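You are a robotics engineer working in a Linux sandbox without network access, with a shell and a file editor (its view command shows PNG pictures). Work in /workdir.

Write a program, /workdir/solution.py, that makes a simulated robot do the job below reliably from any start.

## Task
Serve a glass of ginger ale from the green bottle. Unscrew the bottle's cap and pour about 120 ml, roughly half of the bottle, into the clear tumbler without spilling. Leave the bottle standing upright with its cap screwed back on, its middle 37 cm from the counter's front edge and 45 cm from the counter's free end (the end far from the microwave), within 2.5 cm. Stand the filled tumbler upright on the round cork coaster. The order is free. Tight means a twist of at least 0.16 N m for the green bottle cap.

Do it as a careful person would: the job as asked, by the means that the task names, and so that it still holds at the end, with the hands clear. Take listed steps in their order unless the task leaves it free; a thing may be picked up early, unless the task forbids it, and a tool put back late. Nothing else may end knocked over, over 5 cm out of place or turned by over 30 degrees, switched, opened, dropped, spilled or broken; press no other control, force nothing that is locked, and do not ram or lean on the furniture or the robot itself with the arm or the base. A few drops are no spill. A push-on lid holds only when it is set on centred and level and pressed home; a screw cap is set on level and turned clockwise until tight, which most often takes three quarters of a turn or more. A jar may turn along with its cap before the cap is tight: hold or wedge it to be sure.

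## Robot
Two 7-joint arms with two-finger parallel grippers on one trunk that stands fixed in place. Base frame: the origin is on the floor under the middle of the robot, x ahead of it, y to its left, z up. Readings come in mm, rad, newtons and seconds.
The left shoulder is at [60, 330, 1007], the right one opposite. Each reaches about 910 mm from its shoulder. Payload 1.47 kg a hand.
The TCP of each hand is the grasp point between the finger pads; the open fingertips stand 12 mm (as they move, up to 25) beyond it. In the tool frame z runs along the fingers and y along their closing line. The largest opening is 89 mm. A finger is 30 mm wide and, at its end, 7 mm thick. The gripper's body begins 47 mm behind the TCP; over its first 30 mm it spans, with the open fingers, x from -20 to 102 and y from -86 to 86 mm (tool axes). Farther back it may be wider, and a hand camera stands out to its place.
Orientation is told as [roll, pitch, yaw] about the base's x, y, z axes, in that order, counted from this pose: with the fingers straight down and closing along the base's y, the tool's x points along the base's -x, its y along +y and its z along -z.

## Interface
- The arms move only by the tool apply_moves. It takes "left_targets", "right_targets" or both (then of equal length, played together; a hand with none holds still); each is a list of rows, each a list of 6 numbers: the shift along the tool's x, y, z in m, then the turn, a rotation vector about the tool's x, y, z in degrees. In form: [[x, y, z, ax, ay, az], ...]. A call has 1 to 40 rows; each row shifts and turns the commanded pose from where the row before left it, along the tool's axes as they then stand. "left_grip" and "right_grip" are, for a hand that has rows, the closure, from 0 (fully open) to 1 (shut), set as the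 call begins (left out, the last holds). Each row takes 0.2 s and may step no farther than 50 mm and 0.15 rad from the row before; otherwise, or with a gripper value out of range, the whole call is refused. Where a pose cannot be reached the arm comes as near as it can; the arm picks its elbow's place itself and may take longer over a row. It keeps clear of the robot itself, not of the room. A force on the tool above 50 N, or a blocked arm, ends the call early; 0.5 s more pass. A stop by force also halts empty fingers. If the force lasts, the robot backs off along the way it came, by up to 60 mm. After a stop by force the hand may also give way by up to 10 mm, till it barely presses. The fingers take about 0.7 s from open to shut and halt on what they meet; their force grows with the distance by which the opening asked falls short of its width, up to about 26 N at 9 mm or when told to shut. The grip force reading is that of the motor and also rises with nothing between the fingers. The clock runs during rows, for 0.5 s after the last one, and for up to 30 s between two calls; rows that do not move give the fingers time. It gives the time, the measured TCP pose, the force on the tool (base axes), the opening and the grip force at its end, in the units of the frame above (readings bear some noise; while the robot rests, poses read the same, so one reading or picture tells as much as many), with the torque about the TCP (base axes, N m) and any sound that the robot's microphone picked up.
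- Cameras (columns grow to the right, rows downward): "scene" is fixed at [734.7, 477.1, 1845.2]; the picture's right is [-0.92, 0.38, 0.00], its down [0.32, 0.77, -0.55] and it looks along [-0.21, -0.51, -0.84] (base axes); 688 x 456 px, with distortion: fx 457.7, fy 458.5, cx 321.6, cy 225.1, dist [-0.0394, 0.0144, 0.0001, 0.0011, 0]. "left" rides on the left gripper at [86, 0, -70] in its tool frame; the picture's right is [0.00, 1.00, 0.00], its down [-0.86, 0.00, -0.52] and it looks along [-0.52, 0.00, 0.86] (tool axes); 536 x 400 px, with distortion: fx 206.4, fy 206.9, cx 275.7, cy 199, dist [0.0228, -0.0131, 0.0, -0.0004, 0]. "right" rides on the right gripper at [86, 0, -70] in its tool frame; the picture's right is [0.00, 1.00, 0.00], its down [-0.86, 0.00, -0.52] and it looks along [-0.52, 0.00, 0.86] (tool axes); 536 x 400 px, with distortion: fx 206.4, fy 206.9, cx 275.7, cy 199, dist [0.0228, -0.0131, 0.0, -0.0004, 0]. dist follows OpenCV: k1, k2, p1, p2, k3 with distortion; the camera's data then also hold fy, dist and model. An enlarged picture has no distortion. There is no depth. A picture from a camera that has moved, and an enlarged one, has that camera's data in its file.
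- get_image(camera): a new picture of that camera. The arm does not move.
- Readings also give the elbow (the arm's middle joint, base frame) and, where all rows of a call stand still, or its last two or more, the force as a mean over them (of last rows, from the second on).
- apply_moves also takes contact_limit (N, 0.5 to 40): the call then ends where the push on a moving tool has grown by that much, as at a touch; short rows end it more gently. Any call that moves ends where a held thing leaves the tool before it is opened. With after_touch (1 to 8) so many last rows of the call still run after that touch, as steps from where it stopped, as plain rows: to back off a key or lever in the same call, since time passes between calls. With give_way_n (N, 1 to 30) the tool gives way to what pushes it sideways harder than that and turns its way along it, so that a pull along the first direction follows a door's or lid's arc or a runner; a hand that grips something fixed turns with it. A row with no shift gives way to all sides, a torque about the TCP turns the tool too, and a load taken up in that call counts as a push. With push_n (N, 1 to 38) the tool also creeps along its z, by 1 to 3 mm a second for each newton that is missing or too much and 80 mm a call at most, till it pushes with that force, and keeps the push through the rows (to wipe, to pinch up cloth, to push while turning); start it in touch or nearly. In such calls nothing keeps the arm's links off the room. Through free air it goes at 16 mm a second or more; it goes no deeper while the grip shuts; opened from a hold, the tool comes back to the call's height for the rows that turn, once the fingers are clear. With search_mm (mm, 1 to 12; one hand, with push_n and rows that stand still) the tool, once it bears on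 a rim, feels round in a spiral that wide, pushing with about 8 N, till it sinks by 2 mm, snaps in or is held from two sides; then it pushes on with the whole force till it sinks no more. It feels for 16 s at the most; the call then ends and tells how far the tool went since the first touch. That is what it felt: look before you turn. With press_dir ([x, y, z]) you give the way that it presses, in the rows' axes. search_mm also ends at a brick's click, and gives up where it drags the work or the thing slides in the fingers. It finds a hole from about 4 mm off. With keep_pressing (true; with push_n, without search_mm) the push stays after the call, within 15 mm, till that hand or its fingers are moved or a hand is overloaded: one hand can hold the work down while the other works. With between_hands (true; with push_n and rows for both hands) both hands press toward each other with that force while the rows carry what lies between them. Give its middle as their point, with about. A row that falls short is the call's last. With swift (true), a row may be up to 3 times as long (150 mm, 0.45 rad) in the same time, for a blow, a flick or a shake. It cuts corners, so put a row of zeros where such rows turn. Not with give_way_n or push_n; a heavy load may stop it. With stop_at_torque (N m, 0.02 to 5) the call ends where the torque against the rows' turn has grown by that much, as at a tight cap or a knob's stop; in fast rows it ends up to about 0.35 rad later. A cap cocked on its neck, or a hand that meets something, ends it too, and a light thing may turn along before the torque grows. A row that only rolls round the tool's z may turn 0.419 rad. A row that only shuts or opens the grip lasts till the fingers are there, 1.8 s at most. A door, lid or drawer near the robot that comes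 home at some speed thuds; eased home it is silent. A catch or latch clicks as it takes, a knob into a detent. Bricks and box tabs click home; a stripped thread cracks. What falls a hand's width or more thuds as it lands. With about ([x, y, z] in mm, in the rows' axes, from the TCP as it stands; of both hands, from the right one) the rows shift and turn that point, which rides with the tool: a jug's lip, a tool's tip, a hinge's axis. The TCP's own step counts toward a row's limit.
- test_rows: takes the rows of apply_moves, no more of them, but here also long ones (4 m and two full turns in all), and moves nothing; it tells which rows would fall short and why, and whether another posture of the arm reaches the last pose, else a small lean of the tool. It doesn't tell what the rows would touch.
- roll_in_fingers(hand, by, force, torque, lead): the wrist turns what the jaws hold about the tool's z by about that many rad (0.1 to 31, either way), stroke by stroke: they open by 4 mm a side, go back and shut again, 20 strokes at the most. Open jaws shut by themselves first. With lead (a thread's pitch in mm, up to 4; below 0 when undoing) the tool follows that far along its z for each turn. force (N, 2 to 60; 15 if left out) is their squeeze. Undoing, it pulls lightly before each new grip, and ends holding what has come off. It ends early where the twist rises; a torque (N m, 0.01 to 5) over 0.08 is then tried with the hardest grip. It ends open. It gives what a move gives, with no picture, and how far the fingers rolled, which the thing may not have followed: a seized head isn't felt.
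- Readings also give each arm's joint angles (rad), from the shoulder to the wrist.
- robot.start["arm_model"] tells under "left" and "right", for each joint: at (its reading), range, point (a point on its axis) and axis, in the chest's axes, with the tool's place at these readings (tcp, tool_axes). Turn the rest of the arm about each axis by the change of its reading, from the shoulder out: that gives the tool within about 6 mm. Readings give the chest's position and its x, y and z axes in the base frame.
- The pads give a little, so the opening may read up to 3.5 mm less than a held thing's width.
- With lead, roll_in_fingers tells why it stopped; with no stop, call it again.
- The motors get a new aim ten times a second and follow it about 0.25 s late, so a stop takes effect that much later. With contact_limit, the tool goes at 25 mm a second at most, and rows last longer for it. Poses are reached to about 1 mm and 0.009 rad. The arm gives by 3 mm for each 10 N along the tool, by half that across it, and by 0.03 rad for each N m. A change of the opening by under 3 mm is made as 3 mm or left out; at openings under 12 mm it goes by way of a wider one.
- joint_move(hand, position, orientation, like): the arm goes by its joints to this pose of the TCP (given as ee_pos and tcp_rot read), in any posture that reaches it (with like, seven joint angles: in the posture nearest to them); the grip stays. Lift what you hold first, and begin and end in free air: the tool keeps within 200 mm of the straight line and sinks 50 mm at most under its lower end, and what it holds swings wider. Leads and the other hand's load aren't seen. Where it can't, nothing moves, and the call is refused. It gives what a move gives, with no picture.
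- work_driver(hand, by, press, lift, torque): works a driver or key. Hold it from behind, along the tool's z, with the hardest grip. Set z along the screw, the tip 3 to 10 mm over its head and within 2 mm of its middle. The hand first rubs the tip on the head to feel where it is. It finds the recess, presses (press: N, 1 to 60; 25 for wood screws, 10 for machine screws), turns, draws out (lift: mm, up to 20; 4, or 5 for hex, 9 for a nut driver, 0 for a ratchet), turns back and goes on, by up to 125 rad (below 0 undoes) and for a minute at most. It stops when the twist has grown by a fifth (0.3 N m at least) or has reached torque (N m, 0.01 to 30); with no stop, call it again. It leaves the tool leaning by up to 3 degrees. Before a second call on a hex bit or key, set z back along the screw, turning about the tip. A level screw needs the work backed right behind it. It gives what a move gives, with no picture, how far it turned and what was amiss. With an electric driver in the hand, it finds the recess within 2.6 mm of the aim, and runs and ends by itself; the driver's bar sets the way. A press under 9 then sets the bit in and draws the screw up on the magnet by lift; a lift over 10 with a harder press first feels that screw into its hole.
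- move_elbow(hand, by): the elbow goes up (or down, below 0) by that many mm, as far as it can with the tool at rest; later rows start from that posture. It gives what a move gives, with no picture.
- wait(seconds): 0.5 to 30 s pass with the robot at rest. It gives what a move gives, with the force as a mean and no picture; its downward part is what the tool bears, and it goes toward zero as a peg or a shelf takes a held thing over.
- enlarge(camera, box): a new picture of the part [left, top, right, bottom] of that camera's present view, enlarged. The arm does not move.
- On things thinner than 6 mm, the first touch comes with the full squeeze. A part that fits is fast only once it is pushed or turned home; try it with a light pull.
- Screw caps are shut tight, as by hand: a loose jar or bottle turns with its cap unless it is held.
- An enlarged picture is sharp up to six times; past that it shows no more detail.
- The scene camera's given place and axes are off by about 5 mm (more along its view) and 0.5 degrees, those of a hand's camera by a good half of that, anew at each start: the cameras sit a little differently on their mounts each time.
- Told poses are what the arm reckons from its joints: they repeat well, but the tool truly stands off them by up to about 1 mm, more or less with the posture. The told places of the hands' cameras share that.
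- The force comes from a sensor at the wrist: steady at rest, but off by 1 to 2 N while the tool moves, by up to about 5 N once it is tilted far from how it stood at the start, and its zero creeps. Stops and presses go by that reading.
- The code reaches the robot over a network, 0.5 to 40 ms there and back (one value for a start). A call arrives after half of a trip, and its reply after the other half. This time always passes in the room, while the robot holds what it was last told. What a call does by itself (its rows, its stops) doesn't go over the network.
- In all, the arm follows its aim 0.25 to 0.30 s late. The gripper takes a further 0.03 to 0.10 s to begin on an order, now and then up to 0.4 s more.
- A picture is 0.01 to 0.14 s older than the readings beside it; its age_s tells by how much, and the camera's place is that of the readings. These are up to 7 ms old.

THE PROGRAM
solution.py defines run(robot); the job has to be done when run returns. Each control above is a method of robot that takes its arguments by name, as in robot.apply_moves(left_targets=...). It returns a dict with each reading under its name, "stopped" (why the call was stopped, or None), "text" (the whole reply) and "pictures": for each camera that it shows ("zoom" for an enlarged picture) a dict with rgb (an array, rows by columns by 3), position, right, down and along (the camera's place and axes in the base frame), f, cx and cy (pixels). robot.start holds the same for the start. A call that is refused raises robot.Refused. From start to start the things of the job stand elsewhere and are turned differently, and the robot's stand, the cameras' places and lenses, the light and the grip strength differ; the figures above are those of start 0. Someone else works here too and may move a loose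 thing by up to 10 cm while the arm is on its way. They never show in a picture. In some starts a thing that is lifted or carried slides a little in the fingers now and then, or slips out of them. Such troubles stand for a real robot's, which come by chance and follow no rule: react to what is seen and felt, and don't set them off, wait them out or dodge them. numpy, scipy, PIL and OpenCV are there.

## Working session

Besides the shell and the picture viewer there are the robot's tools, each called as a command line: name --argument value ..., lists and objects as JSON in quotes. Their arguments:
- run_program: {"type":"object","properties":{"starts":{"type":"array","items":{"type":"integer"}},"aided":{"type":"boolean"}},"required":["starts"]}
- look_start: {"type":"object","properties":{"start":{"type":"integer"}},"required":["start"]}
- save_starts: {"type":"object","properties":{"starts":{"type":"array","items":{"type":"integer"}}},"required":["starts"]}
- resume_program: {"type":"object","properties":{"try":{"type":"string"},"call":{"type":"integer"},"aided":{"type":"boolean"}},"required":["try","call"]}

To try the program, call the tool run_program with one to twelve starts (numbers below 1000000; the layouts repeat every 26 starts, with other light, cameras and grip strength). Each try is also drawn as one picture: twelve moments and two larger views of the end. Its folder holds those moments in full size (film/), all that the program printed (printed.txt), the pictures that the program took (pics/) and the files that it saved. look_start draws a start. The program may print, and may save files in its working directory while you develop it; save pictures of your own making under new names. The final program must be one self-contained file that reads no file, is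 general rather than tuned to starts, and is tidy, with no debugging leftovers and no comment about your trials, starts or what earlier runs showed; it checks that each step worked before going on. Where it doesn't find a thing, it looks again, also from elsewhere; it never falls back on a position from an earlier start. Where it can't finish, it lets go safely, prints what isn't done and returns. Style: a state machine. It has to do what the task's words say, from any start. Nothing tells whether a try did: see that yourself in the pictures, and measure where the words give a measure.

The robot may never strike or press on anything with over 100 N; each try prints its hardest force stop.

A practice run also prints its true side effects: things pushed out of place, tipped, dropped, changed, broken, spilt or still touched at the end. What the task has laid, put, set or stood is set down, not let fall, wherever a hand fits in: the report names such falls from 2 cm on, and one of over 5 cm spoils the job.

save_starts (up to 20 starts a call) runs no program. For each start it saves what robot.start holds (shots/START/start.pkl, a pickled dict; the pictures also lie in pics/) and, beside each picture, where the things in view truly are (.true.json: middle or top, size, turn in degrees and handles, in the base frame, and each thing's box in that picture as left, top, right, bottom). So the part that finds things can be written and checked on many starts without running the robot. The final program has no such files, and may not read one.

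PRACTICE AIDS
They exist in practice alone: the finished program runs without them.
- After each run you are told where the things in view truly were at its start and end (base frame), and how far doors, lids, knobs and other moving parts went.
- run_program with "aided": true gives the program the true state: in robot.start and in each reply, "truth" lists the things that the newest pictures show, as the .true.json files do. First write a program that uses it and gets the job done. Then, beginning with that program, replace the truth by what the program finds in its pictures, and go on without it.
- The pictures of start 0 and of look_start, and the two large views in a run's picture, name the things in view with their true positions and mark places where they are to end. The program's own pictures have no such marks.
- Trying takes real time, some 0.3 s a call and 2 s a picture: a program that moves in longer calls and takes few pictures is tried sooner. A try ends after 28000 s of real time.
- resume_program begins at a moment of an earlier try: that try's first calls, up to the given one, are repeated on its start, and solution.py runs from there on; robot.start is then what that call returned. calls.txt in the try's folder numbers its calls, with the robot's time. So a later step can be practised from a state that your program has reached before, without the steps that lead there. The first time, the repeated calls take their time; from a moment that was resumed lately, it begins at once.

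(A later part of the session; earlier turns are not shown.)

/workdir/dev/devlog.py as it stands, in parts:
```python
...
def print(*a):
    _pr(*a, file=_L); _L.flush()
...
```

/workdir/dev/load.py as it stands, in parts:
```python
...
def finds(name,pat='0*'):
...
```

run_program --starts '[100,101,102,103,104,105,106,107,108,109,110,111]' --aided false

```text
start 100: the program ran to its end; ended at 504 s after 231 calls; force stops 0; side effects: none; picture: runs/027_start100/film.png
truly, at the start (base frame, mm): green bottle middle [555.0, -312.0, 999.0], turned 29.0 degrees; tumbler middle [505.0, -199.0, 971.0], turned -82.0 degrees; counter top top [685.0, 120.0, 925.0], turned 0.0 degrees; coaster middle [436.0, 189.0, 928.0], turned -1.0 degrees; green bottle cap middle [555.0, -312.0, 1070.0], turned 29.0 degrees
truly, at the end (base frame, mm): green bottle middle [703.0, -98.0, 999.0], turned -1.0 degrees; tumbler middle [437.0, 188.0, 977.0], turned -82.0 degrees; counter top top [685.0, 120.0, 925.0], turned 0.0 degrees; coaster middle [436.0, 189.0, 928.0], turned -1.0 degrees; soup can middle [500.0, 854.0, 976.0], turned -10.0 degrees
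truly, parts that move: top counter drawer slides from 0 (shut) to 400 (open) mm: 0 at the start, 0 to 0 on the way, 0 at the end; second counter drawer slides from 0 (shut) to 400 (open) mm: 0 at the start, 0 to 0 on the way, 0 at the end

start 101: the program ran to its end; ended at 516 s after 243 calls; force stops 0; side effects: none; picture: runs/027_start101/film.png
truly, at the start (base frame, mm): green bottle middle [746.0, -278.0, 999.0], turned -125.0 degrees; tumbler middle [494.0, -226.0, 971.0], turned 28.0 degrees; counter top top [685.0, -30.0, 925.0], turned 0.0 degrees; coaster middle [382.0, 223.0, 928.0], turned 70.0 degrees
truly, at the end (base frame, mm): green bottle middle [704.0, -251.0, 999.0], turned -123.0 degrees; tumbler middle [382.0, 227.0, 977.0], turned 19.0 degrees; counter top top [685.0, -30.0, 925.0], turned 0.0 degrees; coaster middle [382.0, 223.0, 928.0], turned 70.0 degrees; soup can ring pull middle [499.0, 696.0, 1029.0], turned to -0.0 degrees (shut 0.0, open 90.0); soup can lid middle [500.0, 704.0, 1027.0], turned -10.0 degrees; soup can middle [500.0, 704.0, 976.0], turned -10.0 degrees; sugar jar cap middle [526.0, 831.0, 1032.0], turned 8.0 degrees; sugar jar middle [526.0, 831.0, 981.0], turned 8.0 degrees
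truly, parts that move: soup can ring pull turns from 0 (shut) to 90 (open) degrees: -0 at the start, -0 to -0 on the way, -0 at the end
transfer: the tumbler does not show where it stood

start 102: the program ran to its end; ended at 495 s after 208 calls; force stops 0; side effects: none; picture: runs/027_start102/film.png
truly, at the start (base frame, mm): green bottle middle [683.0, -244.0, 999.0], turned -22.0 degrees; tumbler middle [729.0, -44.0, 971.0], turned -26.0 degrees; counter top top [685.0, -30.0, 925.0], turned 0.0 degrees; coaster middle [395.0, 112.0, 928.0], turned 144.0 degrees; green bottle cap middle [683.0, -244.0, 1070.0], turned -22.0 degrees; pill bottle cap middle [850.0, 135.0, 1044.0], turned 0.0 degrees
truly, at the end (base frame, mm): green bottle middle [704.0, -250.0, 999.0], turned -69.0 degrees; tumbler middle [396.0, 112.0, 977.0], turned -27.0 degrees; counter top top [685.0, -30.0, 925.0], turned 0.0 degrees; coaster middle [395.0, 112.0, 928.0], turned 144.0 degrees; soup can ring pull middle [499.0, 696.0, 1029.0], turned to -0.0 degrees (shut 0.0, open 90.0); soup can lid middle [500.0, 704.0, 1027.0], turned -10.0 degrees; soup can middle [500.0, 704.0, 976.0], turned -10.0 degrees; sugar jar middle [526.0, 831.0, 981.0], turned 8.0 degrees
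truly, parts that move: soup can ring pull turns from 0 (shut) to 90 (open) degrees: -0 at the start, -0 to -0 on the way, -0 at the end

start 103: the program ran to its end; ended at 482 s after 201 calls; force stops 0; side effects: none; picture: runs/027_start103/film.png
truly, at the start (base frame, mm): green bottle middle [785.0, -201.0, 999.0], turned -130.0 degrees; tumbler middle [479.0, -198.0, 971.0], turned 158.0 degrees; counter top top [685.0, 70.0, 925.0], turned 0.0 degrees; coaster middle [523.0, 283.0, 928.0], turned -87.0 degrees
truly, at the end (base frame, mm): green bottle middle [703.0, -151.0, 999.0], turned -113.0 degrees; tumbler middle [522.0, 281.0, 977.0], turned 173.0 degrees; counter top top [685.0, 70.0, 925.0], turned 0.0 degrees; coaster middle [523.0, 283.0, 928.0], turned -87.0 degrees; soup can lid middle [500.0, 804.0, 1027.0], turned -10.0 degrees; soup can middle [500.0, 804.0, 976.0], turned -10.0 degrees

start 104: the program ran to its end; ended at 522 s after 204 calls; force stops 0; side effects: none; picture: runs/027_start104/film.png
truly, at the start (base frame, mm): green bottle middle [699.0, -309.0, 999.0], turned -24.0 degrees; tumbler middle [545.0, -47.0, 971.0], turned 110.0 degrees; counter top top [685.0, -30.0, 925.0], turned 0.0 degrees; coaster middle [438.0, 301.0, 928.0], turned -22.0 degrees
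truly, at the end (base frame, mm): green bottle middle [704.0, -250.0, 999.0], turned -18.0 degrees; tumbler middle [438.0, 301.0, 977.0], turned 84.0 degrees; counter top top [685.0, -30.0, 925.0], turned 0.0 degrees; coaster middle [438.0, 301.0, 928.0], turned -22.0 degrees; soup can ring pull middle [499.0, 696.0, 1029.0], turned to -0.0 degrees (shut 0.0, open 90.0); soup can lid middle [500.0, 704.0, 1027.0], turned -10.0 degrees; soup can middle [500.0, 704.0, 976.0], turned -10.0 degrees; sugar jar middle [526.0, 831.0, 981.0], turned 8.0 degrees
truly, parts that move: soup can ring pull turns from 0 (shut) to 90 (open) degrees: -0 at the start, -0 to -0 on the way, -0 at the end

start 105: the program ran to its end; ended at 495 s after 227 calls; force stops 0; side effects: none; picture: runs/027_start105/film.png
truly, at the start (base frame, mm): green bottle middle [748.0, -195.0, 999.0], turned -1.0 degrees; tumbler middle [544.0, -180.0, 971.0], turned -122.0 degrees; counter top top [735.0, 120.0, 925.0], turned 0.0 degrees; coaster middle [467.0, 244.0, 928.0], turned 164.0 degrees
truly, at the end (base frame, mm): green bottle middle [754.0, -100.0, 999.0], turned -2.0 degrees; tumbler middle [467.0, 244.0, 977.0], turned -118.0 degrees; counter top top [735.0, 120.0, 925.0], turned 0.0 degrees; coaster middle [467.0, 244.0, 928.0], turned 164.0 degrees
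truly, parts that move: top counter drawer slides from 0 (shut) to 400 (open) mm: 0 at the start, 0 to 0 on the way, 0 at the end

start 106: the program ran to its end; ended at 564 s after 263 calls; force stops 0; side effects: none; picture: runs/027_start106/film.png
truly, at the start (base frame, mm): green bottle middle [714.0, -432.0, 999.0], turned -120.0 degrees; tumbler middle [730.0, -322.0, 971.0], turned -102.0 degrees; counter top top [735.0, 120.0, 925.0], turned 0.0 degrees; coaster middle [498.0, 3.0, 928.0], turned -165.0 degrees
truly, at the end (base frame, mm): green bottle middle [754.0, -102.0, 999.0], turned -26.0 degrees; tumbler middle [499.0, 5.0, 977.0], turned -32.0 degrees; counter top top [735.0, 120.0, 925.0], turned 0.0 degrees; coaster middle [498.0, 3.0, 928.0], turned -165.0 degrees; soup can lid middle [550.0, 854.0, 1027.0], turned -10.0 degrees
truly, parts that move: top counter drawer slides from 0 (shut) to 400 (open) mm: 0 at the start, 0 to 0 on the way, 0 at the end; second counter drawer slides from 0 (shut) to 400 (open) mm: 0 at the start, 0 to 0 on the way, 0 at the end
transfer: the tumbler does not show where it stood

start 107: the program ran to its end; ended at 2160 s after 1557 calls; force stops 0; side effects: none; picture: runs/027_start107/film.png
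truly, at the start (base frame, mm): green bottle middle [815.0, -49.0, 999.0], turned 84.0 degrees; tumbler middle [698.0, 22.0, 971.0], turned 124.0 degrees; counter top top [685.0, 370.0, 925.0], turned 0.0 degrees; coaster middle [413.0, 54.0, 928.0], turned 38.0 degrees
truly, at the end (base frame, mm): green bottle middle [704.0, 152.0, 999.0], turned 122.0 degrees; tumbler middle [416.0, 59.0, 977.0], turned 173.0 degrees; counter top top [685.0, 370.0, 925.0], turned 0.0 degrees; coaster middle [413.0, 54.0, 928.0], turned 37.0 degrees; green bottle cap middle [704.0, 152.0, 1070.0], turned 35.0 degrees; pill bottle cap middle [850.0, 293.0, 1044.0], turned 0.0 degrees; pill bottle middle [850.0, 293.0, 986.0], turned 0.0 degrees
truly, parts that move: top counter drawer slides from 0 (shut) to 400 (open) mm: 0 at the start, 0 to 0 on the way, 0 at the end
inspect: the tumbler is not to be found
inspect: the tumbler is not to be found
inspect: the tumbler is not to be found
recover: the tumbler is not to be found
inspect: the tumbler is not to be found
inspect: the tumbler is not to be found
recover: the tumbler is not to be found
inspect: the tumbler is not to be found
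inspect: the tumbler is not to be found
recover: the tumbler is not to be found
inspect: the tumbler is not to be found
inspect: the tumbler is not to be found
recover: the tumbler is not to be found
inspect: the tumbler is not to be found
inspect: the tumbler is not to be found

start 108: the program ran to its end; ended at 576 s after 282 calls; force stops 0; side effects: none; picture: runs/027_start108/film.png
truly, at the start (base frame, mm): green bottle middle [707.0, -15.0, 999.0], turned 28.0 degrees; tumbler middle [462.0, -91.0, 971.0], turned 77.0 degrees; counter top top [735.0, 70.0, 925.0], turned 0.0 degrees; coaster middle [758.0, 186.0, 928.0], turned 60.0 degrees
truly, at the end (base frame, mm): green bottle middle [753.0, -148.0, 999.0], turned 9.0 degrees; tumbler middle [759.0, 185.0, 977.0], turned 82.0 degrees; counter top top [735.0, 70.0, 925.0], turned 0.0 degrees; coaster middle [758.0, 186.0, 928.0], turned 60.0 degrees; soup can ring pull middle [549.0, 796.0, 1029.0], turned to -0.0 degrees (shut 0.0, open 90.0); soup can lid middle [550.0, 804.0, 1027.0], turned -10.0 degrees; soup can middle [550.0, 804.0, 976.0], turned -10.0 degrees
truly, parts that move: top counter drawer slides from 0 (shut) to 400 (open) mm: 0 at the start, 0 to 0 on the way, 0 at the end; second counter drawer slides from 0 (shut) to 400 (open) mm: 0 at the start, 0 to 0 on the way, 0 at the end; soup can ring pull turns from 0 (shut) to 90 (open) degrees: -0 at the start, -0 to -0 on the way, -0 at the end
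pour: the tumbler does not show where it stood
pour: the tumbler does not show where it stood

start 109: the program ran to its end; ended at 480 s after 201 calls; force stops 0; side effects: none; picture: runs/027_start109/film.png
truly, at the start (base frame, mm): green bottle middle [903.0, -285.0, 999.0], turned 148.0 degrees; tumbler middle [601.0, -78.0, 971.0], turned 114.0 degrees; counter top top [685.0, -30.0, 925.0], turned 0.0 degrees; coaster middle [524.0, 177.0, 928.0], turned 1.0 degrees
truly, at the end (base frame, mm): green bottle middle [705.0, -250.0, 999.0], turned -164.0 degrees; tumbler middle [526.0, 175.0, 977.0], turned 103.0 degrees; counter top top [685.0, -30.0, 925.0], turned 0.0 degrees; coaster middle [524.0, 177.0, 928.0], turned 1.0 degrees; soup can ring pull middle [499.0, 696.0, 1029.0], turned to -0.0 degrees (shut 0.0, open 90.0); soup can lid middle [500.0, 704.0, 1027.0], turned -10.0 degrees; soup can middle [500.0, 704.0, 976.0], turned -10.0 degrees; sugar jar middle [526.0, 831.0, 981.0], turned 8.0 degrees
truly, parts that move: soup can ring pull turns from 0 (shut) to 90 (open) degrees: -0 at the start, -0 to -0 on the way, -0 at the end

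start 110: the program ran to its end; ended at 528 s after 227 calls; force stops 0; side effects: none; picture: runs/027_start110/film.png
truly, at the start (base frame, mm): green bottle middle [684.0, -417.0, 999.0], turned -129.0 degrees; tumbler middle [538.0, -206.0, 971.0], turned 46.0 degrees; counter top top [735.0, 120.0, 925.0], turned 0.0 degrees; coaster middle [440.0, -31.0, 928.0], turned -160.0 degrees; green bottle cap middle [684.0, -417.0, 1070.0], turned -129.0 degrees
truly, at the end (base frame, mm): green bottle middle [756.0, -100.0, 999.0], turned -68.0 degrees; tumbler middle [442.0, -30.0, 977.0], turned 145.0 degrees; counter top top [735.0, 120.0, 925.0], turned 0.0 degrees; coaster middle [440.0, -31.0, 928.0], turned -160.0 degrees
truly, parts that move: top counter drawer slides from 0 (shut) to 400 (open) mm: 0 at the start, 0 to 0 on the way, 0 at the end

start 111: the program ran to its end; ended at 492 s after 226 calls; force stops 0; side effects: none; picture: runs/027_start111/film.png
truly, at the start (base frame, mm): green bottle middle [671.0, -59.0, 999.0], turned 52.0 degrees; tumbler middle [441.0, -198.0, 971.0], turned -77.0 degrees; counter top top [685.0, 70.0, 925.0], turned 0.0 degrees; coaster middle [453.0, 173.0, 928.0], turned 143.0 degrees; green bottle cap middle [671.0, -59.0, 1070.0], turned 52.0 degrees
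truly, at the end (base frame, mm): green bottle middle [704.0, -149.0, 999.0], turned 55.0 degrees; tumbler middle [454.0, 171.0, 977.0], turned -70.0 degrees; counter top top [685.0, 70.0, 925.0], turned 0.0 degrees; coaster middle [453.0, 173.0, 928.0], turned 143.0 degrees; soup can lid middle [500.0, 804.0, 1027.0], turned -10.0 degrees; soup can middle [500.0, 804.0, 976.0], turned -10.0 degrees
truly, parts that move: top counter drawer slides from 0 (shut) to 400 (open) mm: 0 at the start, 0 to 0 on the way, 0 at the end; second counter drawer slides from 0 (shut) to 400 (open) mm: 0 at the start, 0 to 0 on the way, 0 at the end; soup can ring pull turns from 0 (shut) to 90 (open) degrees: -0 at the start, -0 to -0 on the way, -0 at the end
transfer: the tumbler has moved by 69 mm
```

```bash
cd /workdir/dev; grep -c . /tmp/dry.txt; grep '!!!' /tmp/dry.txt | cut -c1-400; ls ../runs/027_start107; ls ../runs/027_start107/pics | wc -l;  ls ../runs/027_start107/pics | grep png | tr '\n' ' ' | cut -c1-1500; sed -n 190,215p ../runs/027_start107/calls.txt; cat load.py
```

```text
78
13 20 Tl1 Br0 *b[420, 28] [there is no spot for the cap to wait on] [there is no spot for the cap to wait on] [there is no spot for the cap to wait on] !!!! {'bottle': [421.0, 27.0, 925.0], 'tumbler': [584.0, 52.0, 931.0], 'coaster': [585.0, 53.0, 925.0]} 53s
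calls.txt
film
film.png
pics
printed.txt
solution.py
1558
000_left.png 000_right.png 000_scene.png 003_left.png 004_right.png 007_left.png 008_right.png 010_left.png 011_right.png 013_left.png 014_right.png 017_zoom.png 021_zoom.png 024_zoom.png 025_zoom.png 027_zoom.png 031_zoom.png 047_zoom.png 052_zoom.png 054_zoom.png 057_zoom.png 061_zoom.png 064_zoom.png 077_zoom.png 078_zoom.png 083_zoom.png 090_zoom.png 091_right.png 094_zoom.png 095_right.png 1001_left.png 1002_right.png 1004_left.png 1005_right.png 1007_zoom.png 1009_zoom.png 1012_zoom.png 1014_zoom.png 1015_zoom.png 1017_zoom.png 1019_zoom.png 1022_zoom.png 1023_zoom.png 1025_zoom.png 1026_zoom.png 1027_zoom.png 1029_zoom.png 1031_zoom.png 1033_zoom.png 1035_zoom.png 1037_zoom.png 1039_zoom.png 1041_zoom.png 1045_zoom.png 1048_zoom.png 1050_zoom.png 1052_zoom.png 1055_zoom.png 1059_zoom.png 1063_zoom.png 1067_zoom.png 1069_zoom.png 1070_zoom.png 1071_zoom.png 1072_zoom.png 1073_zoom.png 1076_left.png 1077_right.png 1079_left.png 1080_right.png 1082_left.png 1083_right.png 1085_left.png 1086_right.png 1089_zoom.png 1091_zoom.png 1093_zoom.png 1094_zoom.png 1096_zoom.png 1099_zoom.png 1101_zoom.png 1102_zoom.png 1105_zoom.png 1107_zoom.png 1108_zoom.png 1109_zoom.png 1111_zoom.png 1113_zoom.png 1114_zoom.png 1116_zoom.png 1117_zoom.png 1119_zoom.png 1121_zoom.png 1124_zoom.png 1127_zoom.png 1128_zoom.png 1129_zoom.png 1132_zoom.png 1136_zoom.png 1140_zoom.png 1144_zoom.png 1146_zoom.png 1147_zoom.png 1148_zoom.png 1149_zoom.png 1154_left.png 1155_right.png 1157_left.png 115
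190 453.5 s apply_moves
191 454.6 s wait
192 455.7 s apply_moves
193 457.7 s apply_moves
194 457.7 s enlarge
195 459.4 s apply_moves
196 462.4 s joint_move
197 463.2 s joint_move
198 465.7 s joint_move
199 468.3 s joint_move
200 468.3 s get_image
201 468.4 s get_image
202 471.1 s apply_moves
203 471.2 s get_image
204 471.2 s get_image
205 473.2 s apply_moves
206 473.2 s get_image
207 473.3 s get_image
208 474.7 s apply_moves
209 474.7 s get_image
210 474.8 s get_image
211 478.3 s enlarge
212 480.9 s joint_move
213 483.3 s joint_move
214 483.4 s get_image
215 483.4 s get_image
import glob,pickle,json,os,sys,numpy as np
def build(parts):
    src=''.join(open(f).read() for f in sorted(glob.glob('/workdir/dev/src/*.py')) if os.path.basename(f)[0] in parts)
    open('/tmp/built.py','w').write(src); g={'__name__':'built'}; exec(compile(src,'/tmp/built.py','exec'),g); return {k:v for k,v in g.items() if not k.startswith('__')}
np.set_printoptions(precision=2,suppress=True,linewidth=170)
def truth(s):
    T={}
    for c in ['scene','left','right']:
        for t in json.load(open(f'/workdir/shots/{s%26}/pics/000_{c}.true.json'))['things']: T.setdefault(t['name'],t)
    c=T['counter top']['top']
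    return dict(bottle=np.array(T['green bottle']['centre'][:2]),tumbler=np.array(T['tumbler']['centre'][:2]),coaster=np.array(T['coaster']['centre'][:2]),corner=np.array([c[0]-355,c[1]-670]))
import cv2
def logged(G,run,n):
    f=glob.glob('/workdir/runs/%s/v%03d*.pkl'%(run,n))[0]; d=pickle.load(open(f,'rb'))
    v=G['View'](d['camera'],{**d['picture'],'rgb':cv2.imdecode(d['png'],1)[:,:,::-1]},d['mount'])
    v.old_clear=cv2.imdecode(d['clear'],0); v.truth=d['truth']; v.state=d['state']; return v
import types
_B={}
def masked(G,run,n):
    v=logged(G,run,n); s=v.state
    if 'arm_model' not in s: s={**pickle.load(open('/workdir/shots/0/start.pkl','rb')),**s}
    b=G['Body'].__new__(G['Body']); b.now=s
    b.arms={h:G['Arm'](s['arm_model'][h],s['chest position'],s['chest axes']) for h in G['HANDS']}
    v.mask(b.solids(v.camera)); v.body=b; return v
def finds(name,pat='0*'):
    import re
    for f in sorted(glob.glob('/workdir/runs/%s/log.txt'%pat)):
        n=0; run=f.split('/')[-2]
        for l in open(f):
            m=re.match(r'#(\d+)',l)
            if m: n=int(m[1])
            if l.strip().startswith('find %s 1 '%name): yield run,n,eval(l.strip().split(' ',3)[3])
```

View /workdir/runs/027_start107/film.png

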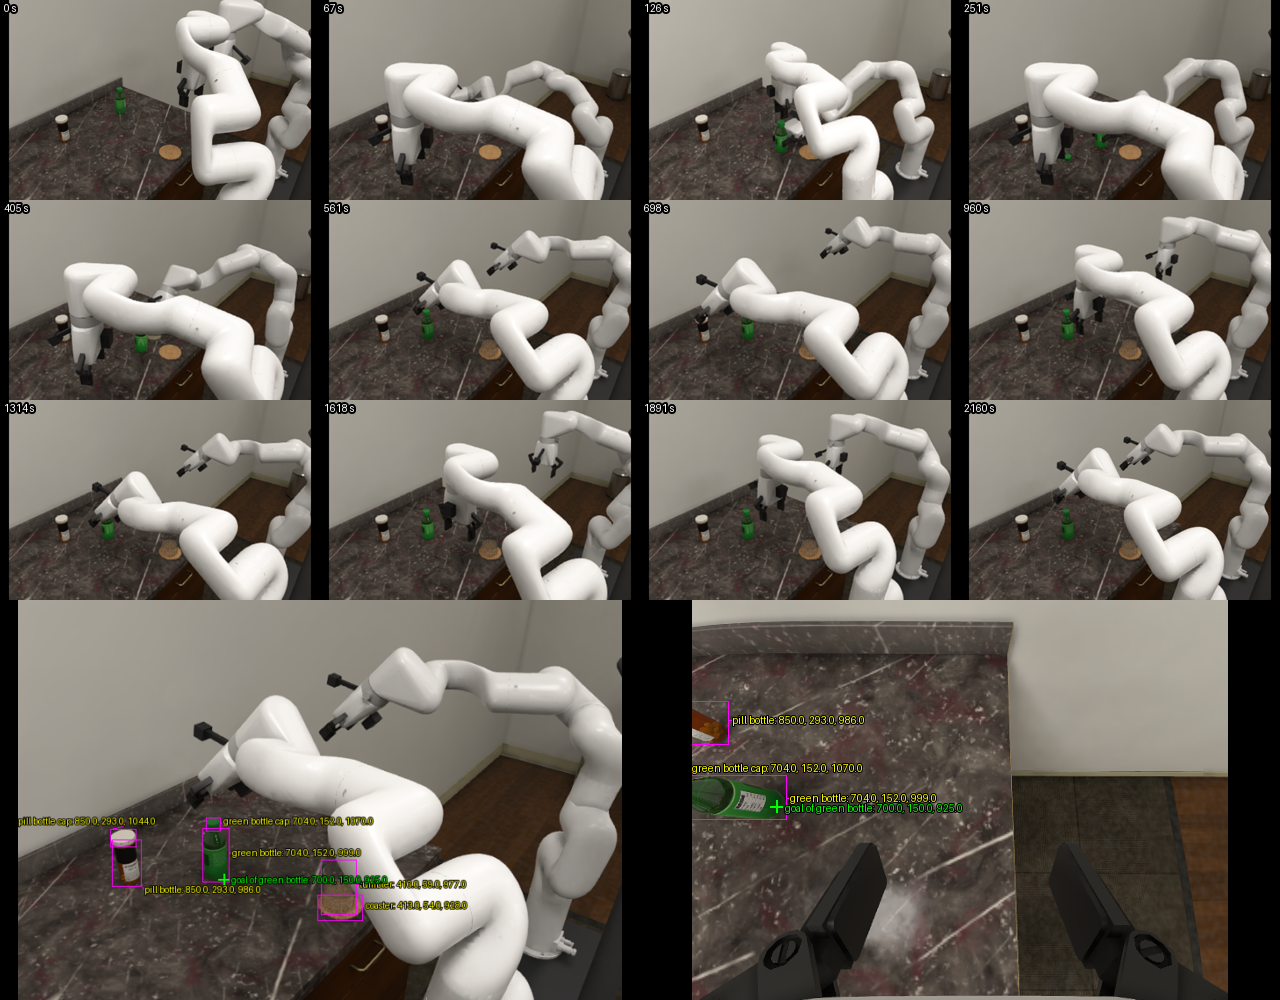

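```bash
cd /workdir/dev; cat > sheet2.py <<'EOF'
#!/usr/bin/env python3
import sys,glob,cv2,numpy as np
cols=int(sys.argv[1]); ims=[]
for a in sys.argv[2:]:
    run,ns=a.split(':')
    for n in ns.split(','):
        for f in glob.glob('/workdir/runs/%s/pics/%03d_*.png'%(run,int(n))):
            im=cv2.resize(cv2.imread(f),(536,400)); cv2.putText(im,'%s %s'%(run,f.split('/')[-1][:-4]),(4,16),0,0.55,(0,255,255),2); ims.append(im)
while len(ims)%cols: ims.append(np.zeros_like(ims[0]))
cv2.imwrite('/workdir/my/a.png',np.vstack([np.hstack(ims[i:i+cols]) for i in range(0,len(ims),cols)]))
EOF
chmod +x sheet2.py; ls ../runs/027_start107/pics | grep png | sort -n | sed -n 30,110p | tr '\n' ' '; echo; sed -n 165,260p ../runs/027_start107/calls.txt | awk '{printf "%s:%s ",$1,$4}'
```

```text
095_right.png 123_zoom.png 129_zoom.png 131_zoom.png 134_zoom.png 135_zoom.png 157_zoom.png 161_zoom.png 163_zoom.png 165_zoom.png 169_zoom.png 170_zoom.png 185_zoom.png 186_zoom.png 195_zoom.png 200_zoom.png 202_zoom.png 204_zoom.png 207_zoom.png 220_zoom.png 226_left.png 227_right.png 229_left.png 230_right.png 232_left.png 233_right.png 235_left.png 236_right.png 237_zoom.png 241_left.png 242_right.png 244_left.png 245_right.png 247_left.png 248_right.png 250_left.png 251_right.png 254_zoom.png 256_zoom.png 257_zoom.png 261_zoom.png 263_zoom.png 264_zoom.png 266_zoom.png 268_zoom.png 272_zoom.png 274_zoom.png 275_zoom.png 276_zoom.png 278_zoom.png 280_zoom.png 281_zoom.png 284_zoom.png 285_zoom.png 287_zoom.png 289_zoom.png 292_zoom.png 295_zoom.png 296_zoom.png 297_zoom.png 300_zoom.png 304_zoom.png 309_zoom.png 313_zoom.png 315_zoom.png 316_zoom.png 317_zoom.png 318_zoom.png 323_left.png 324_right.png 326_left.png 327_right.png 330_left.png 331_right.png 333_left.png 334_right.png 337_left.png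 338_right.png 340_left.png 341_right.png 343_left.png 
165:wait 166:apply_moves 167:wait 168:apply_moves 169:apply_moves 170:apply_moves 171:enlarge 172:apply_moves 173:joint_move 174:joint_move 175:enlarge 176:apply_moves 177:enlarge 178:apply_moves 179:enlarge 180:wait 181:apply_moves 182:enlarge 183:wait 184:apply_moves 185:wait 186:apply_moves 187:wait 188:apply_moves 189:wait 190:apply_moves 191:wait 192:apply_moves 193:apply_moves 194:enlarge 195:apply_moves 196:joint_move 197:joint_move 198:joint_move 199:joint_move 200:get_image 201:get_image 202:apply_moves 203:get_image 204:get_image 205:apply_moves 206:get_image 207:get_image 208:apply_moves 209:get_image 210:get_image 211:enlarge 212:joint_move 213:joint_move 214:get_image 215:get_image 216:apply_moves 217:get_image 218:get_image 219:apply_moves 220:get_image 221:get_image 222:apply_moves 223:get_image 224:get_image 225:apply_moves 226:apply_moves 227:enlarge 228:apply_moves 229:enlarge 230:enlarge 231:apply_moves 232:apply_moves 233:enlarge 234:apply_moves 235:enlarge 236:enlarge 237:apply_moves 238:enlarge 239:apply_moves 240:enlarge 241:apply_moves 242:apply_moves 243:apply_moves 244:enlarge 245:apply_moves 246:enlarge 247:enlarge 248:enlarge 249:apply_moves 250:enlarge 251:apply_moves 252:enlarge 253:enlarge 254:apply_moves 255:enlarge 256:enlarge 257:apply_moves 258:enlarge 259:apply_moves 260:enlarge 
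```

```bash
cd /workdir/dev; ./sheet2.py 3 027_start107:185,186,195,200,220,237,254,256,257,226,227,230
```

```text
(no output)
```

View /workdir/my/a.png

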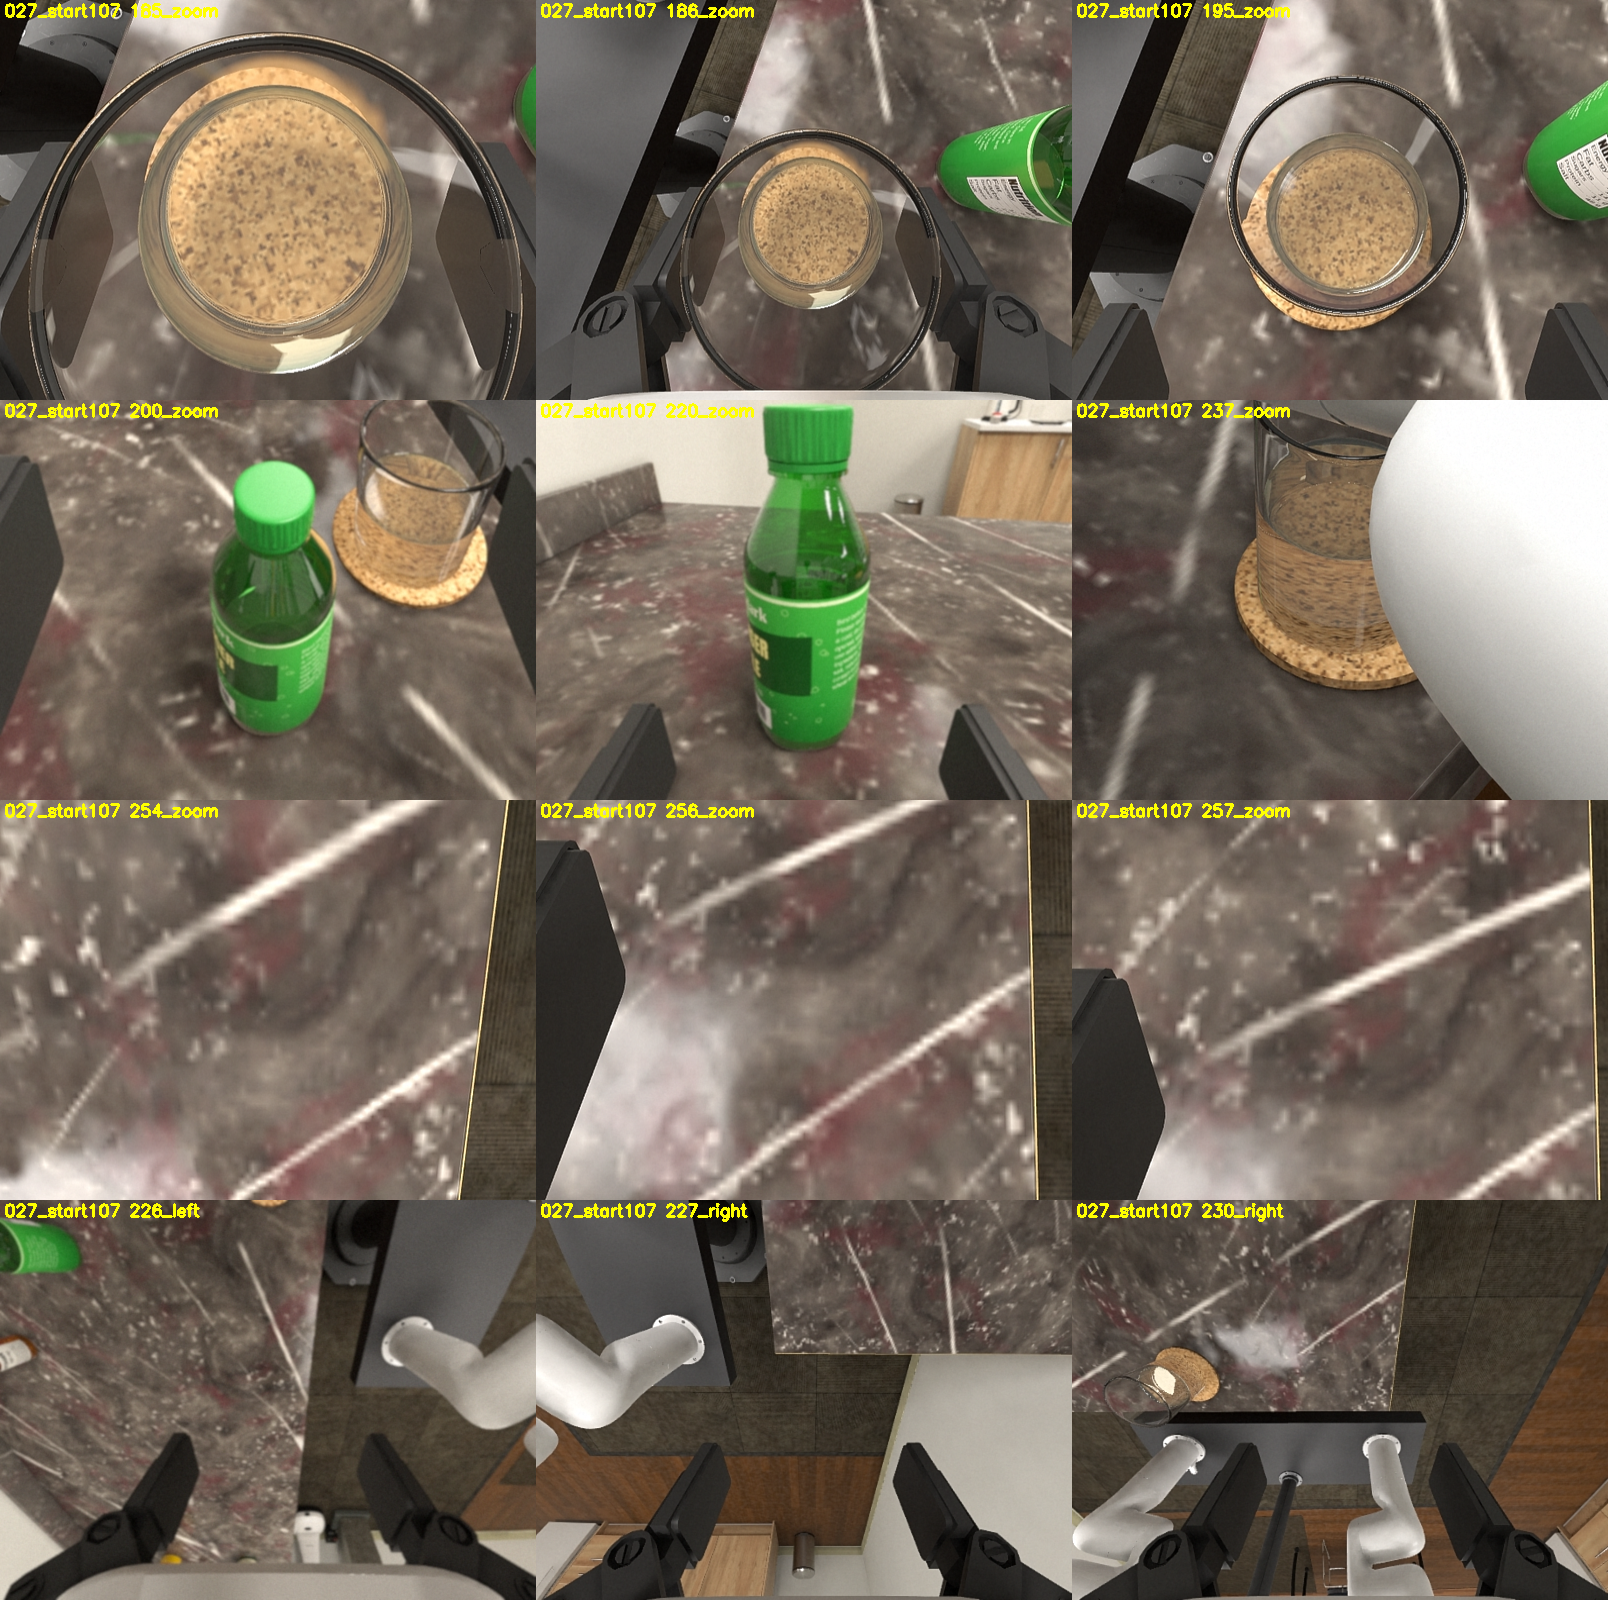

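```bash
cd /workdir/dev; for s in 101 106 108; do echo $s; cat ../runs/027_start$s/printed.txt; ls ../runs/027_start$s/pics | grep png | sort -n | sed 's/.png//; s/_zoom//' | tr '\n' ' '; echo; done
```

```text
101
transfer: the tumbler does not show where it stood
000_left 000_right 000_scene 003_left 004_right 007_left 008_right 010_left 011_right 013_left 014_right 018 022 024 025 028 029 030 031 032 036 038 041 044 045 062 067 069 070 073 076 077 092 098 100 102 107 109 123 124 128 129 137 138_right 140 141_right 169 174 176 180 181 202 206 208 211 214 215 230 231 240 244 247 249 252 253 254 267 271 272 273 274 
106
transfer: the tumbler does not show where it stood
000_left 000_right 000_scene 003_left 004_right 007_left 008_right 010_left 011_right 013_left 014_right 017 021 023 024 027 028 029 030 031 032 036_left 037_right 039_left 040_right 042_left 043_right 046_left 047_right 050 054 056 059 062 063 080 086 088 089 092 095 096 117 122 124 126 131 133 146 147 151 158 159_right 162 163_right 190 196 198 201 202 223 227 229 231 235 236 250 251 261 265 267 269 273 274 289 293 294 295 
108
pour: the tumbler does not show where it stood
pour: the tumbler does not show where it stood
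000_left 000_right 000_scene 003_left 004_right 007_left 008_right 010_left 011_right 013_left 014_right 018 022 024 027 030 031 050 060 066 068 069 072 075 076 092 097 099 102 106 108 122 123 127 128 136 137 147 156 157 158 159 163 165 167 170 171 179 180 189 199 200 201 202 205 207 210 213 214 222 223_right 225 226_right 253 259 261 264 265 285 289 291 293 296 297 310 314 315 316 
```

```bash
cd /workdir/dev; ./sheet2.py 3 027_start101:022,024,025,029 027_start106:021,023,024,028,030 027_start108:136,137,158
```

```text
(no output)
```

View /workdir/my/a.png

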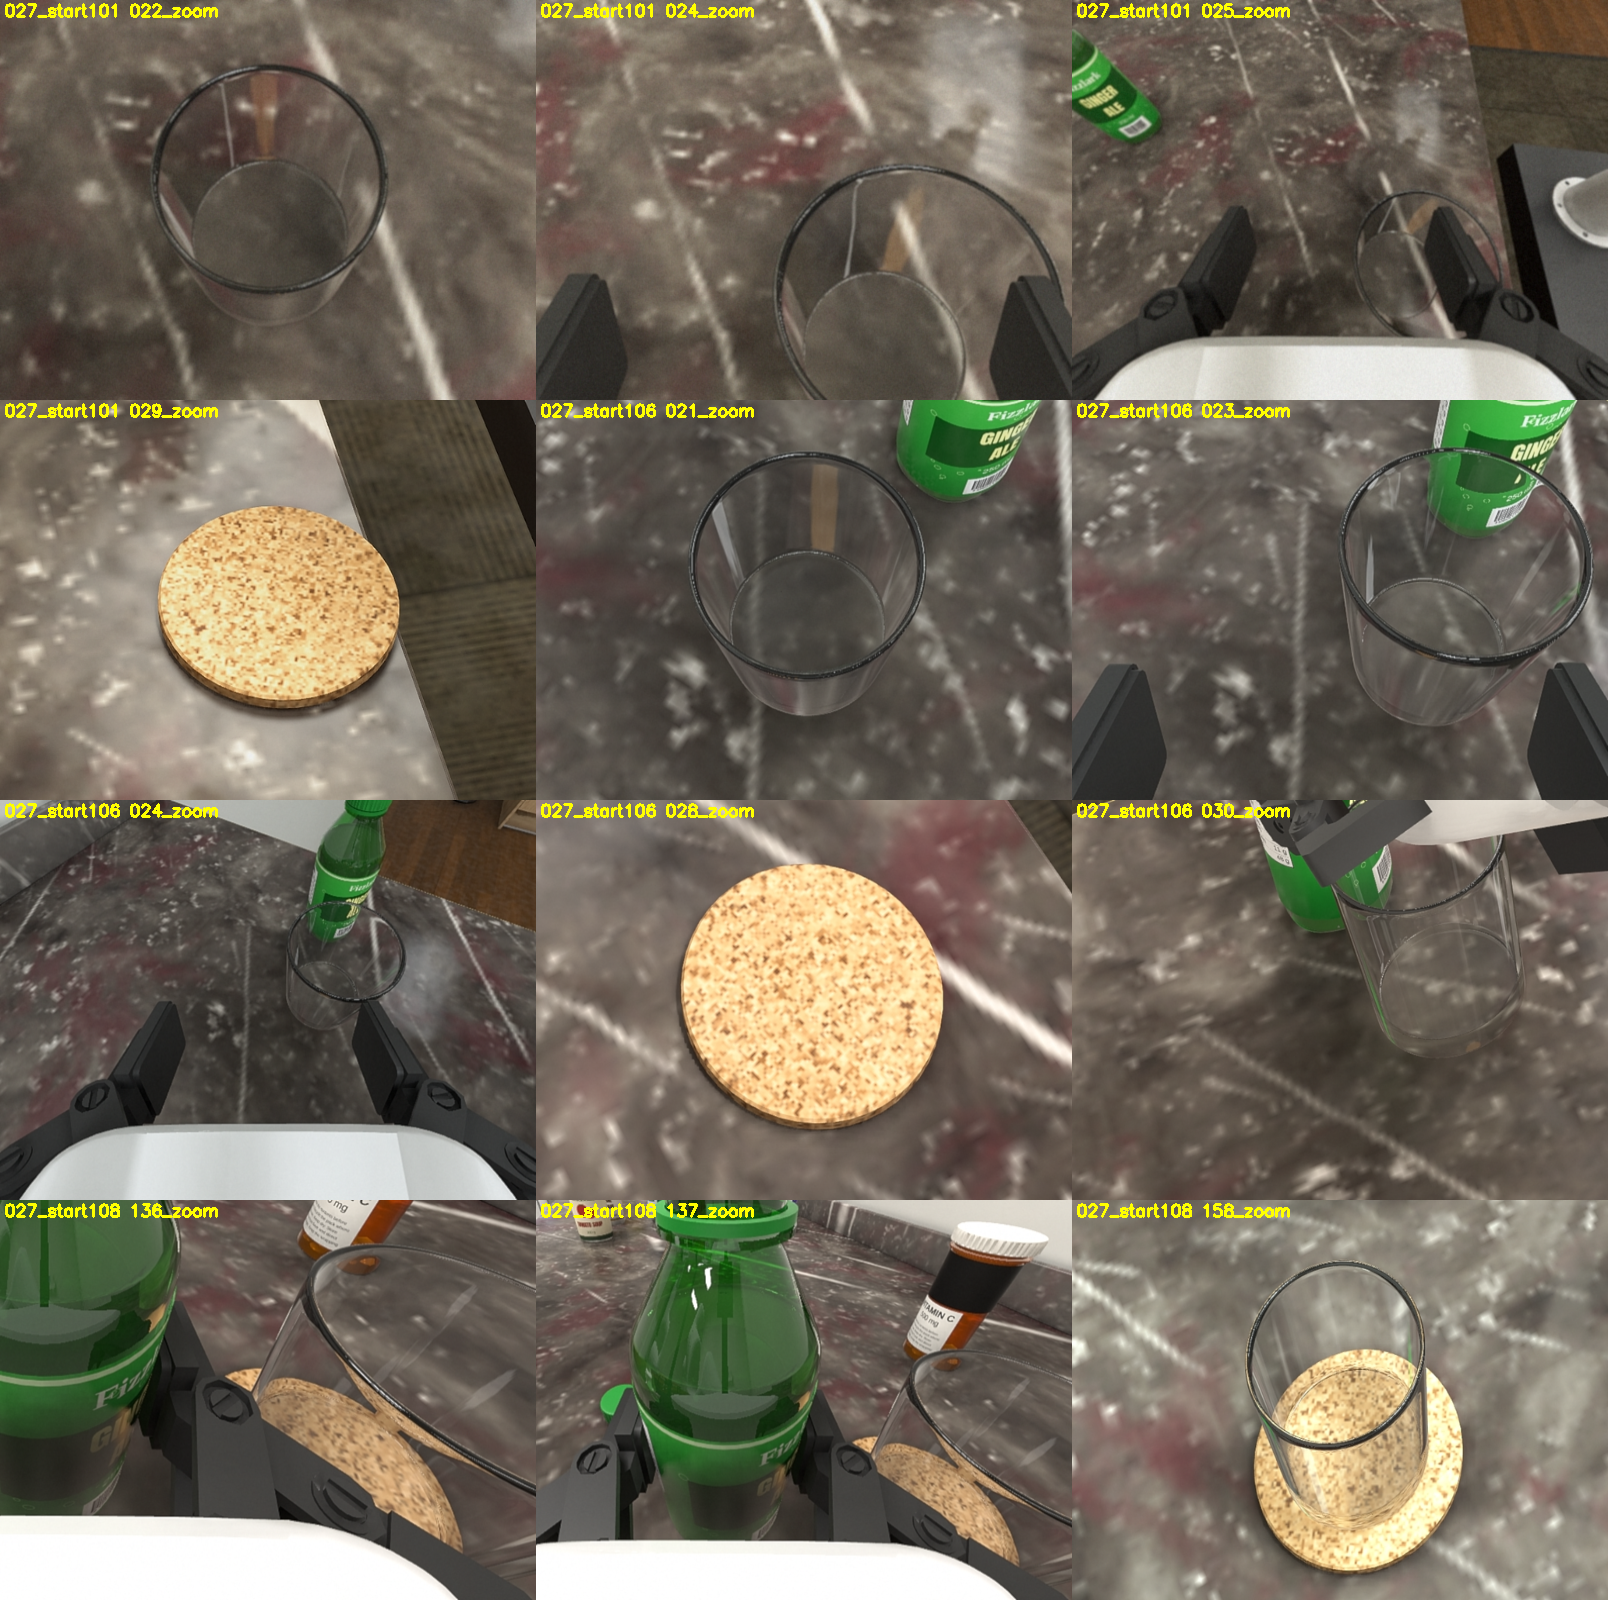

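```bash
cd /workdir/dev; cat t_rim.py; python3 - <<'EOF'
from load import *
R=[(r,n,f) for r,n,f in finds('tumbler','02[2-6]*')]
best=np.array([f[0][1] for r,n,f in R]); 
print(len(R),np.percentile(best,[0,1,2,5,10,25,50]))
oth=[max([s for p,s in f if np.hypot(p[0]-f[0][0][0],p[1]-f[0][0][1])>8] or [0]) for r,n,f in R]
print(np.percentile(oth,[50,90,99,100]))
print([(r,n,f[0][1]) for r,n,f in R if f[0][1]<1.15])
EOF
```

```text
from t_cal import *
ims=[]
L=[(f'../runs/007_start{s}/z_scene.pkl','scene',s) for s in [3,5,10,12,21,16]]+[('../runs/004_start0/'+n+'.pkl',c,0) for n,c in [('z_scene_g','scene'),('z_left_g','left'),('z_left_g2','left')]]
for f,c,s in L:
    p=pickle.load(open(f,'rb')); v=mkview(c,p,p['state'],{c:np.zeros(6)}); T=truth(s)['tumbler']
    im=v.rgb[:,:,::-1].copy(); t=time.time()
    out=[]
    for b in spot_tumbler([v],T-60,T+60,925.):
        d,sc=best_offset(rim_score([v],b),4,0.3); out.append(((b+d)[:2]-T).round(1).tolist()+[round(sc,2)])
        if len(out)==1:
            for u in v.project(b+d+circle(RIM_R,24)+TUMBLER_H*UP): cv2.circle(im,tuple(int(x) for x in u),2,(0,0,255),-1)
    print(s,c,round(v.pixel_mm(at(T,1017)),2),out,round(time.time()-t,2)); ims.append(im)
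sheet(ims,'../my/a.png',3,600,400)
521 [0.2  0.39 0.51 0.81 1.16 1.75 2.15]
[0.34 0.58 0.8  1.  ]
[('022_start22', 221, 0.61), ('022_start22', 222, 0.4), ('022_start40', 62, 0.48), ('022_start40', 63, 0.53), ('022_start40', 185, 1.06), ('022_start40', 206, 1.03), ('022_start40', 227, 1.05), ('022_start40', 257, 0.25), ('022_start40', 258, 0.5), ('022_start55', 193, 0.96), ('022_start55', 194, 0.91), ('022_start58', 287, 0.41), ('022_start58', 298, 1.14), ('022_start58', 318, 0.59), ('022_start58', 319, 1.01), ('022_start58', 328, 0.46), ('022_start58', 359, 0.66), ('022_start58', 360, 0.99), ('022_start59', 21, 0.27), ('022_start59', 126, 0.84), ('022_start59', 127, 0.92), ('022_start59', 196, 0.86), ('022_start59', 197, 0.72), ('022_start61', 190, 0.9), ('022_start61', 191, 0.7), ('022_start8', 211, 0.81), ('022_start8', 212, 0.62), ('023_start50', 185, 0.87), ('023_start50', 186, 0.8), ('023_start50', 204, 0.98), ('023_start50', 205, 0.93), ('023_start50', 206, 0.81), ('023_start50', 207, 0.82), ('023_start51', 21, 0.3), ('023_start58', 21, 0.34), ('023_start58', 22, 0.61), ('023_start58', 26, 0.2), ('023_start58', 27, 0.39), ('023_start64', 183, 0.92), ('023_start64', 184, 0.76), ('023_start66', 105, 0.68), ('023_start66', 106, 0.62), ('023_start66', 156, 0.75), ('023_start66', 157, 0.6), ('023_start66', 234, 1.12), ('025_start69', 202, 0.94), ('026_start75', 208, 0.9), ('026_start75', 209, 0.95), ('026_start75', 227, 1.06), ('026_start82', 112, 1.06), ('026_start85', 116, 0.83), ('026_start85', 117, 0.75)]
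```

```bash
cd /workdir/dev; cat vs.py | head -30; ./vs.py 4 022_start22:221 022_start40:185 022_start55:193 022_start58:318 022_start59:126 022_start59:196 022_start61:190 022_start8:211 023_start50:185 023_start50:204 023_start64:183 023_start66:105 023_start66:156 025_start69:202 026_start75:208 026_start85:116
```

```text
#!/usr/bin/env python3
# vs.py cols run:num ...  -> contact sheet of logged views
import sys,glob,pickle,cv2,numpy as np
cols=int(sys.argv[1]); ims=[]; run=None
for a in sys.argv[2:]:
    if ':' in a: run,a=a.split(':')
    for f in sorted(glob.glob('/workdir/runs/%s/v%03d*.pkl'%(run,int(a)))):
        d=pickle.load(open(f,'rb')); im=cv2.imdecode(d['png'],1)
        W=1600//cols if cols>2 else 800
        im=cv2.resize(im,(W,W*3//4),interpolation=cv2.INTER_AREA)
        cv2.putText(im,run+' '+f.split('/')[-1][:-4],(5,18),0,0.55,(0,0,255),2); ims.append(im)
while len(ims)%cols: ims.append(np.zeros_like(ims[0]))
cv2.imwrite('/workdir/my/a.png',np.vstack([np.hstack(ims[i:i+cols]) for i in range(0,len(ims),cols)]))
```

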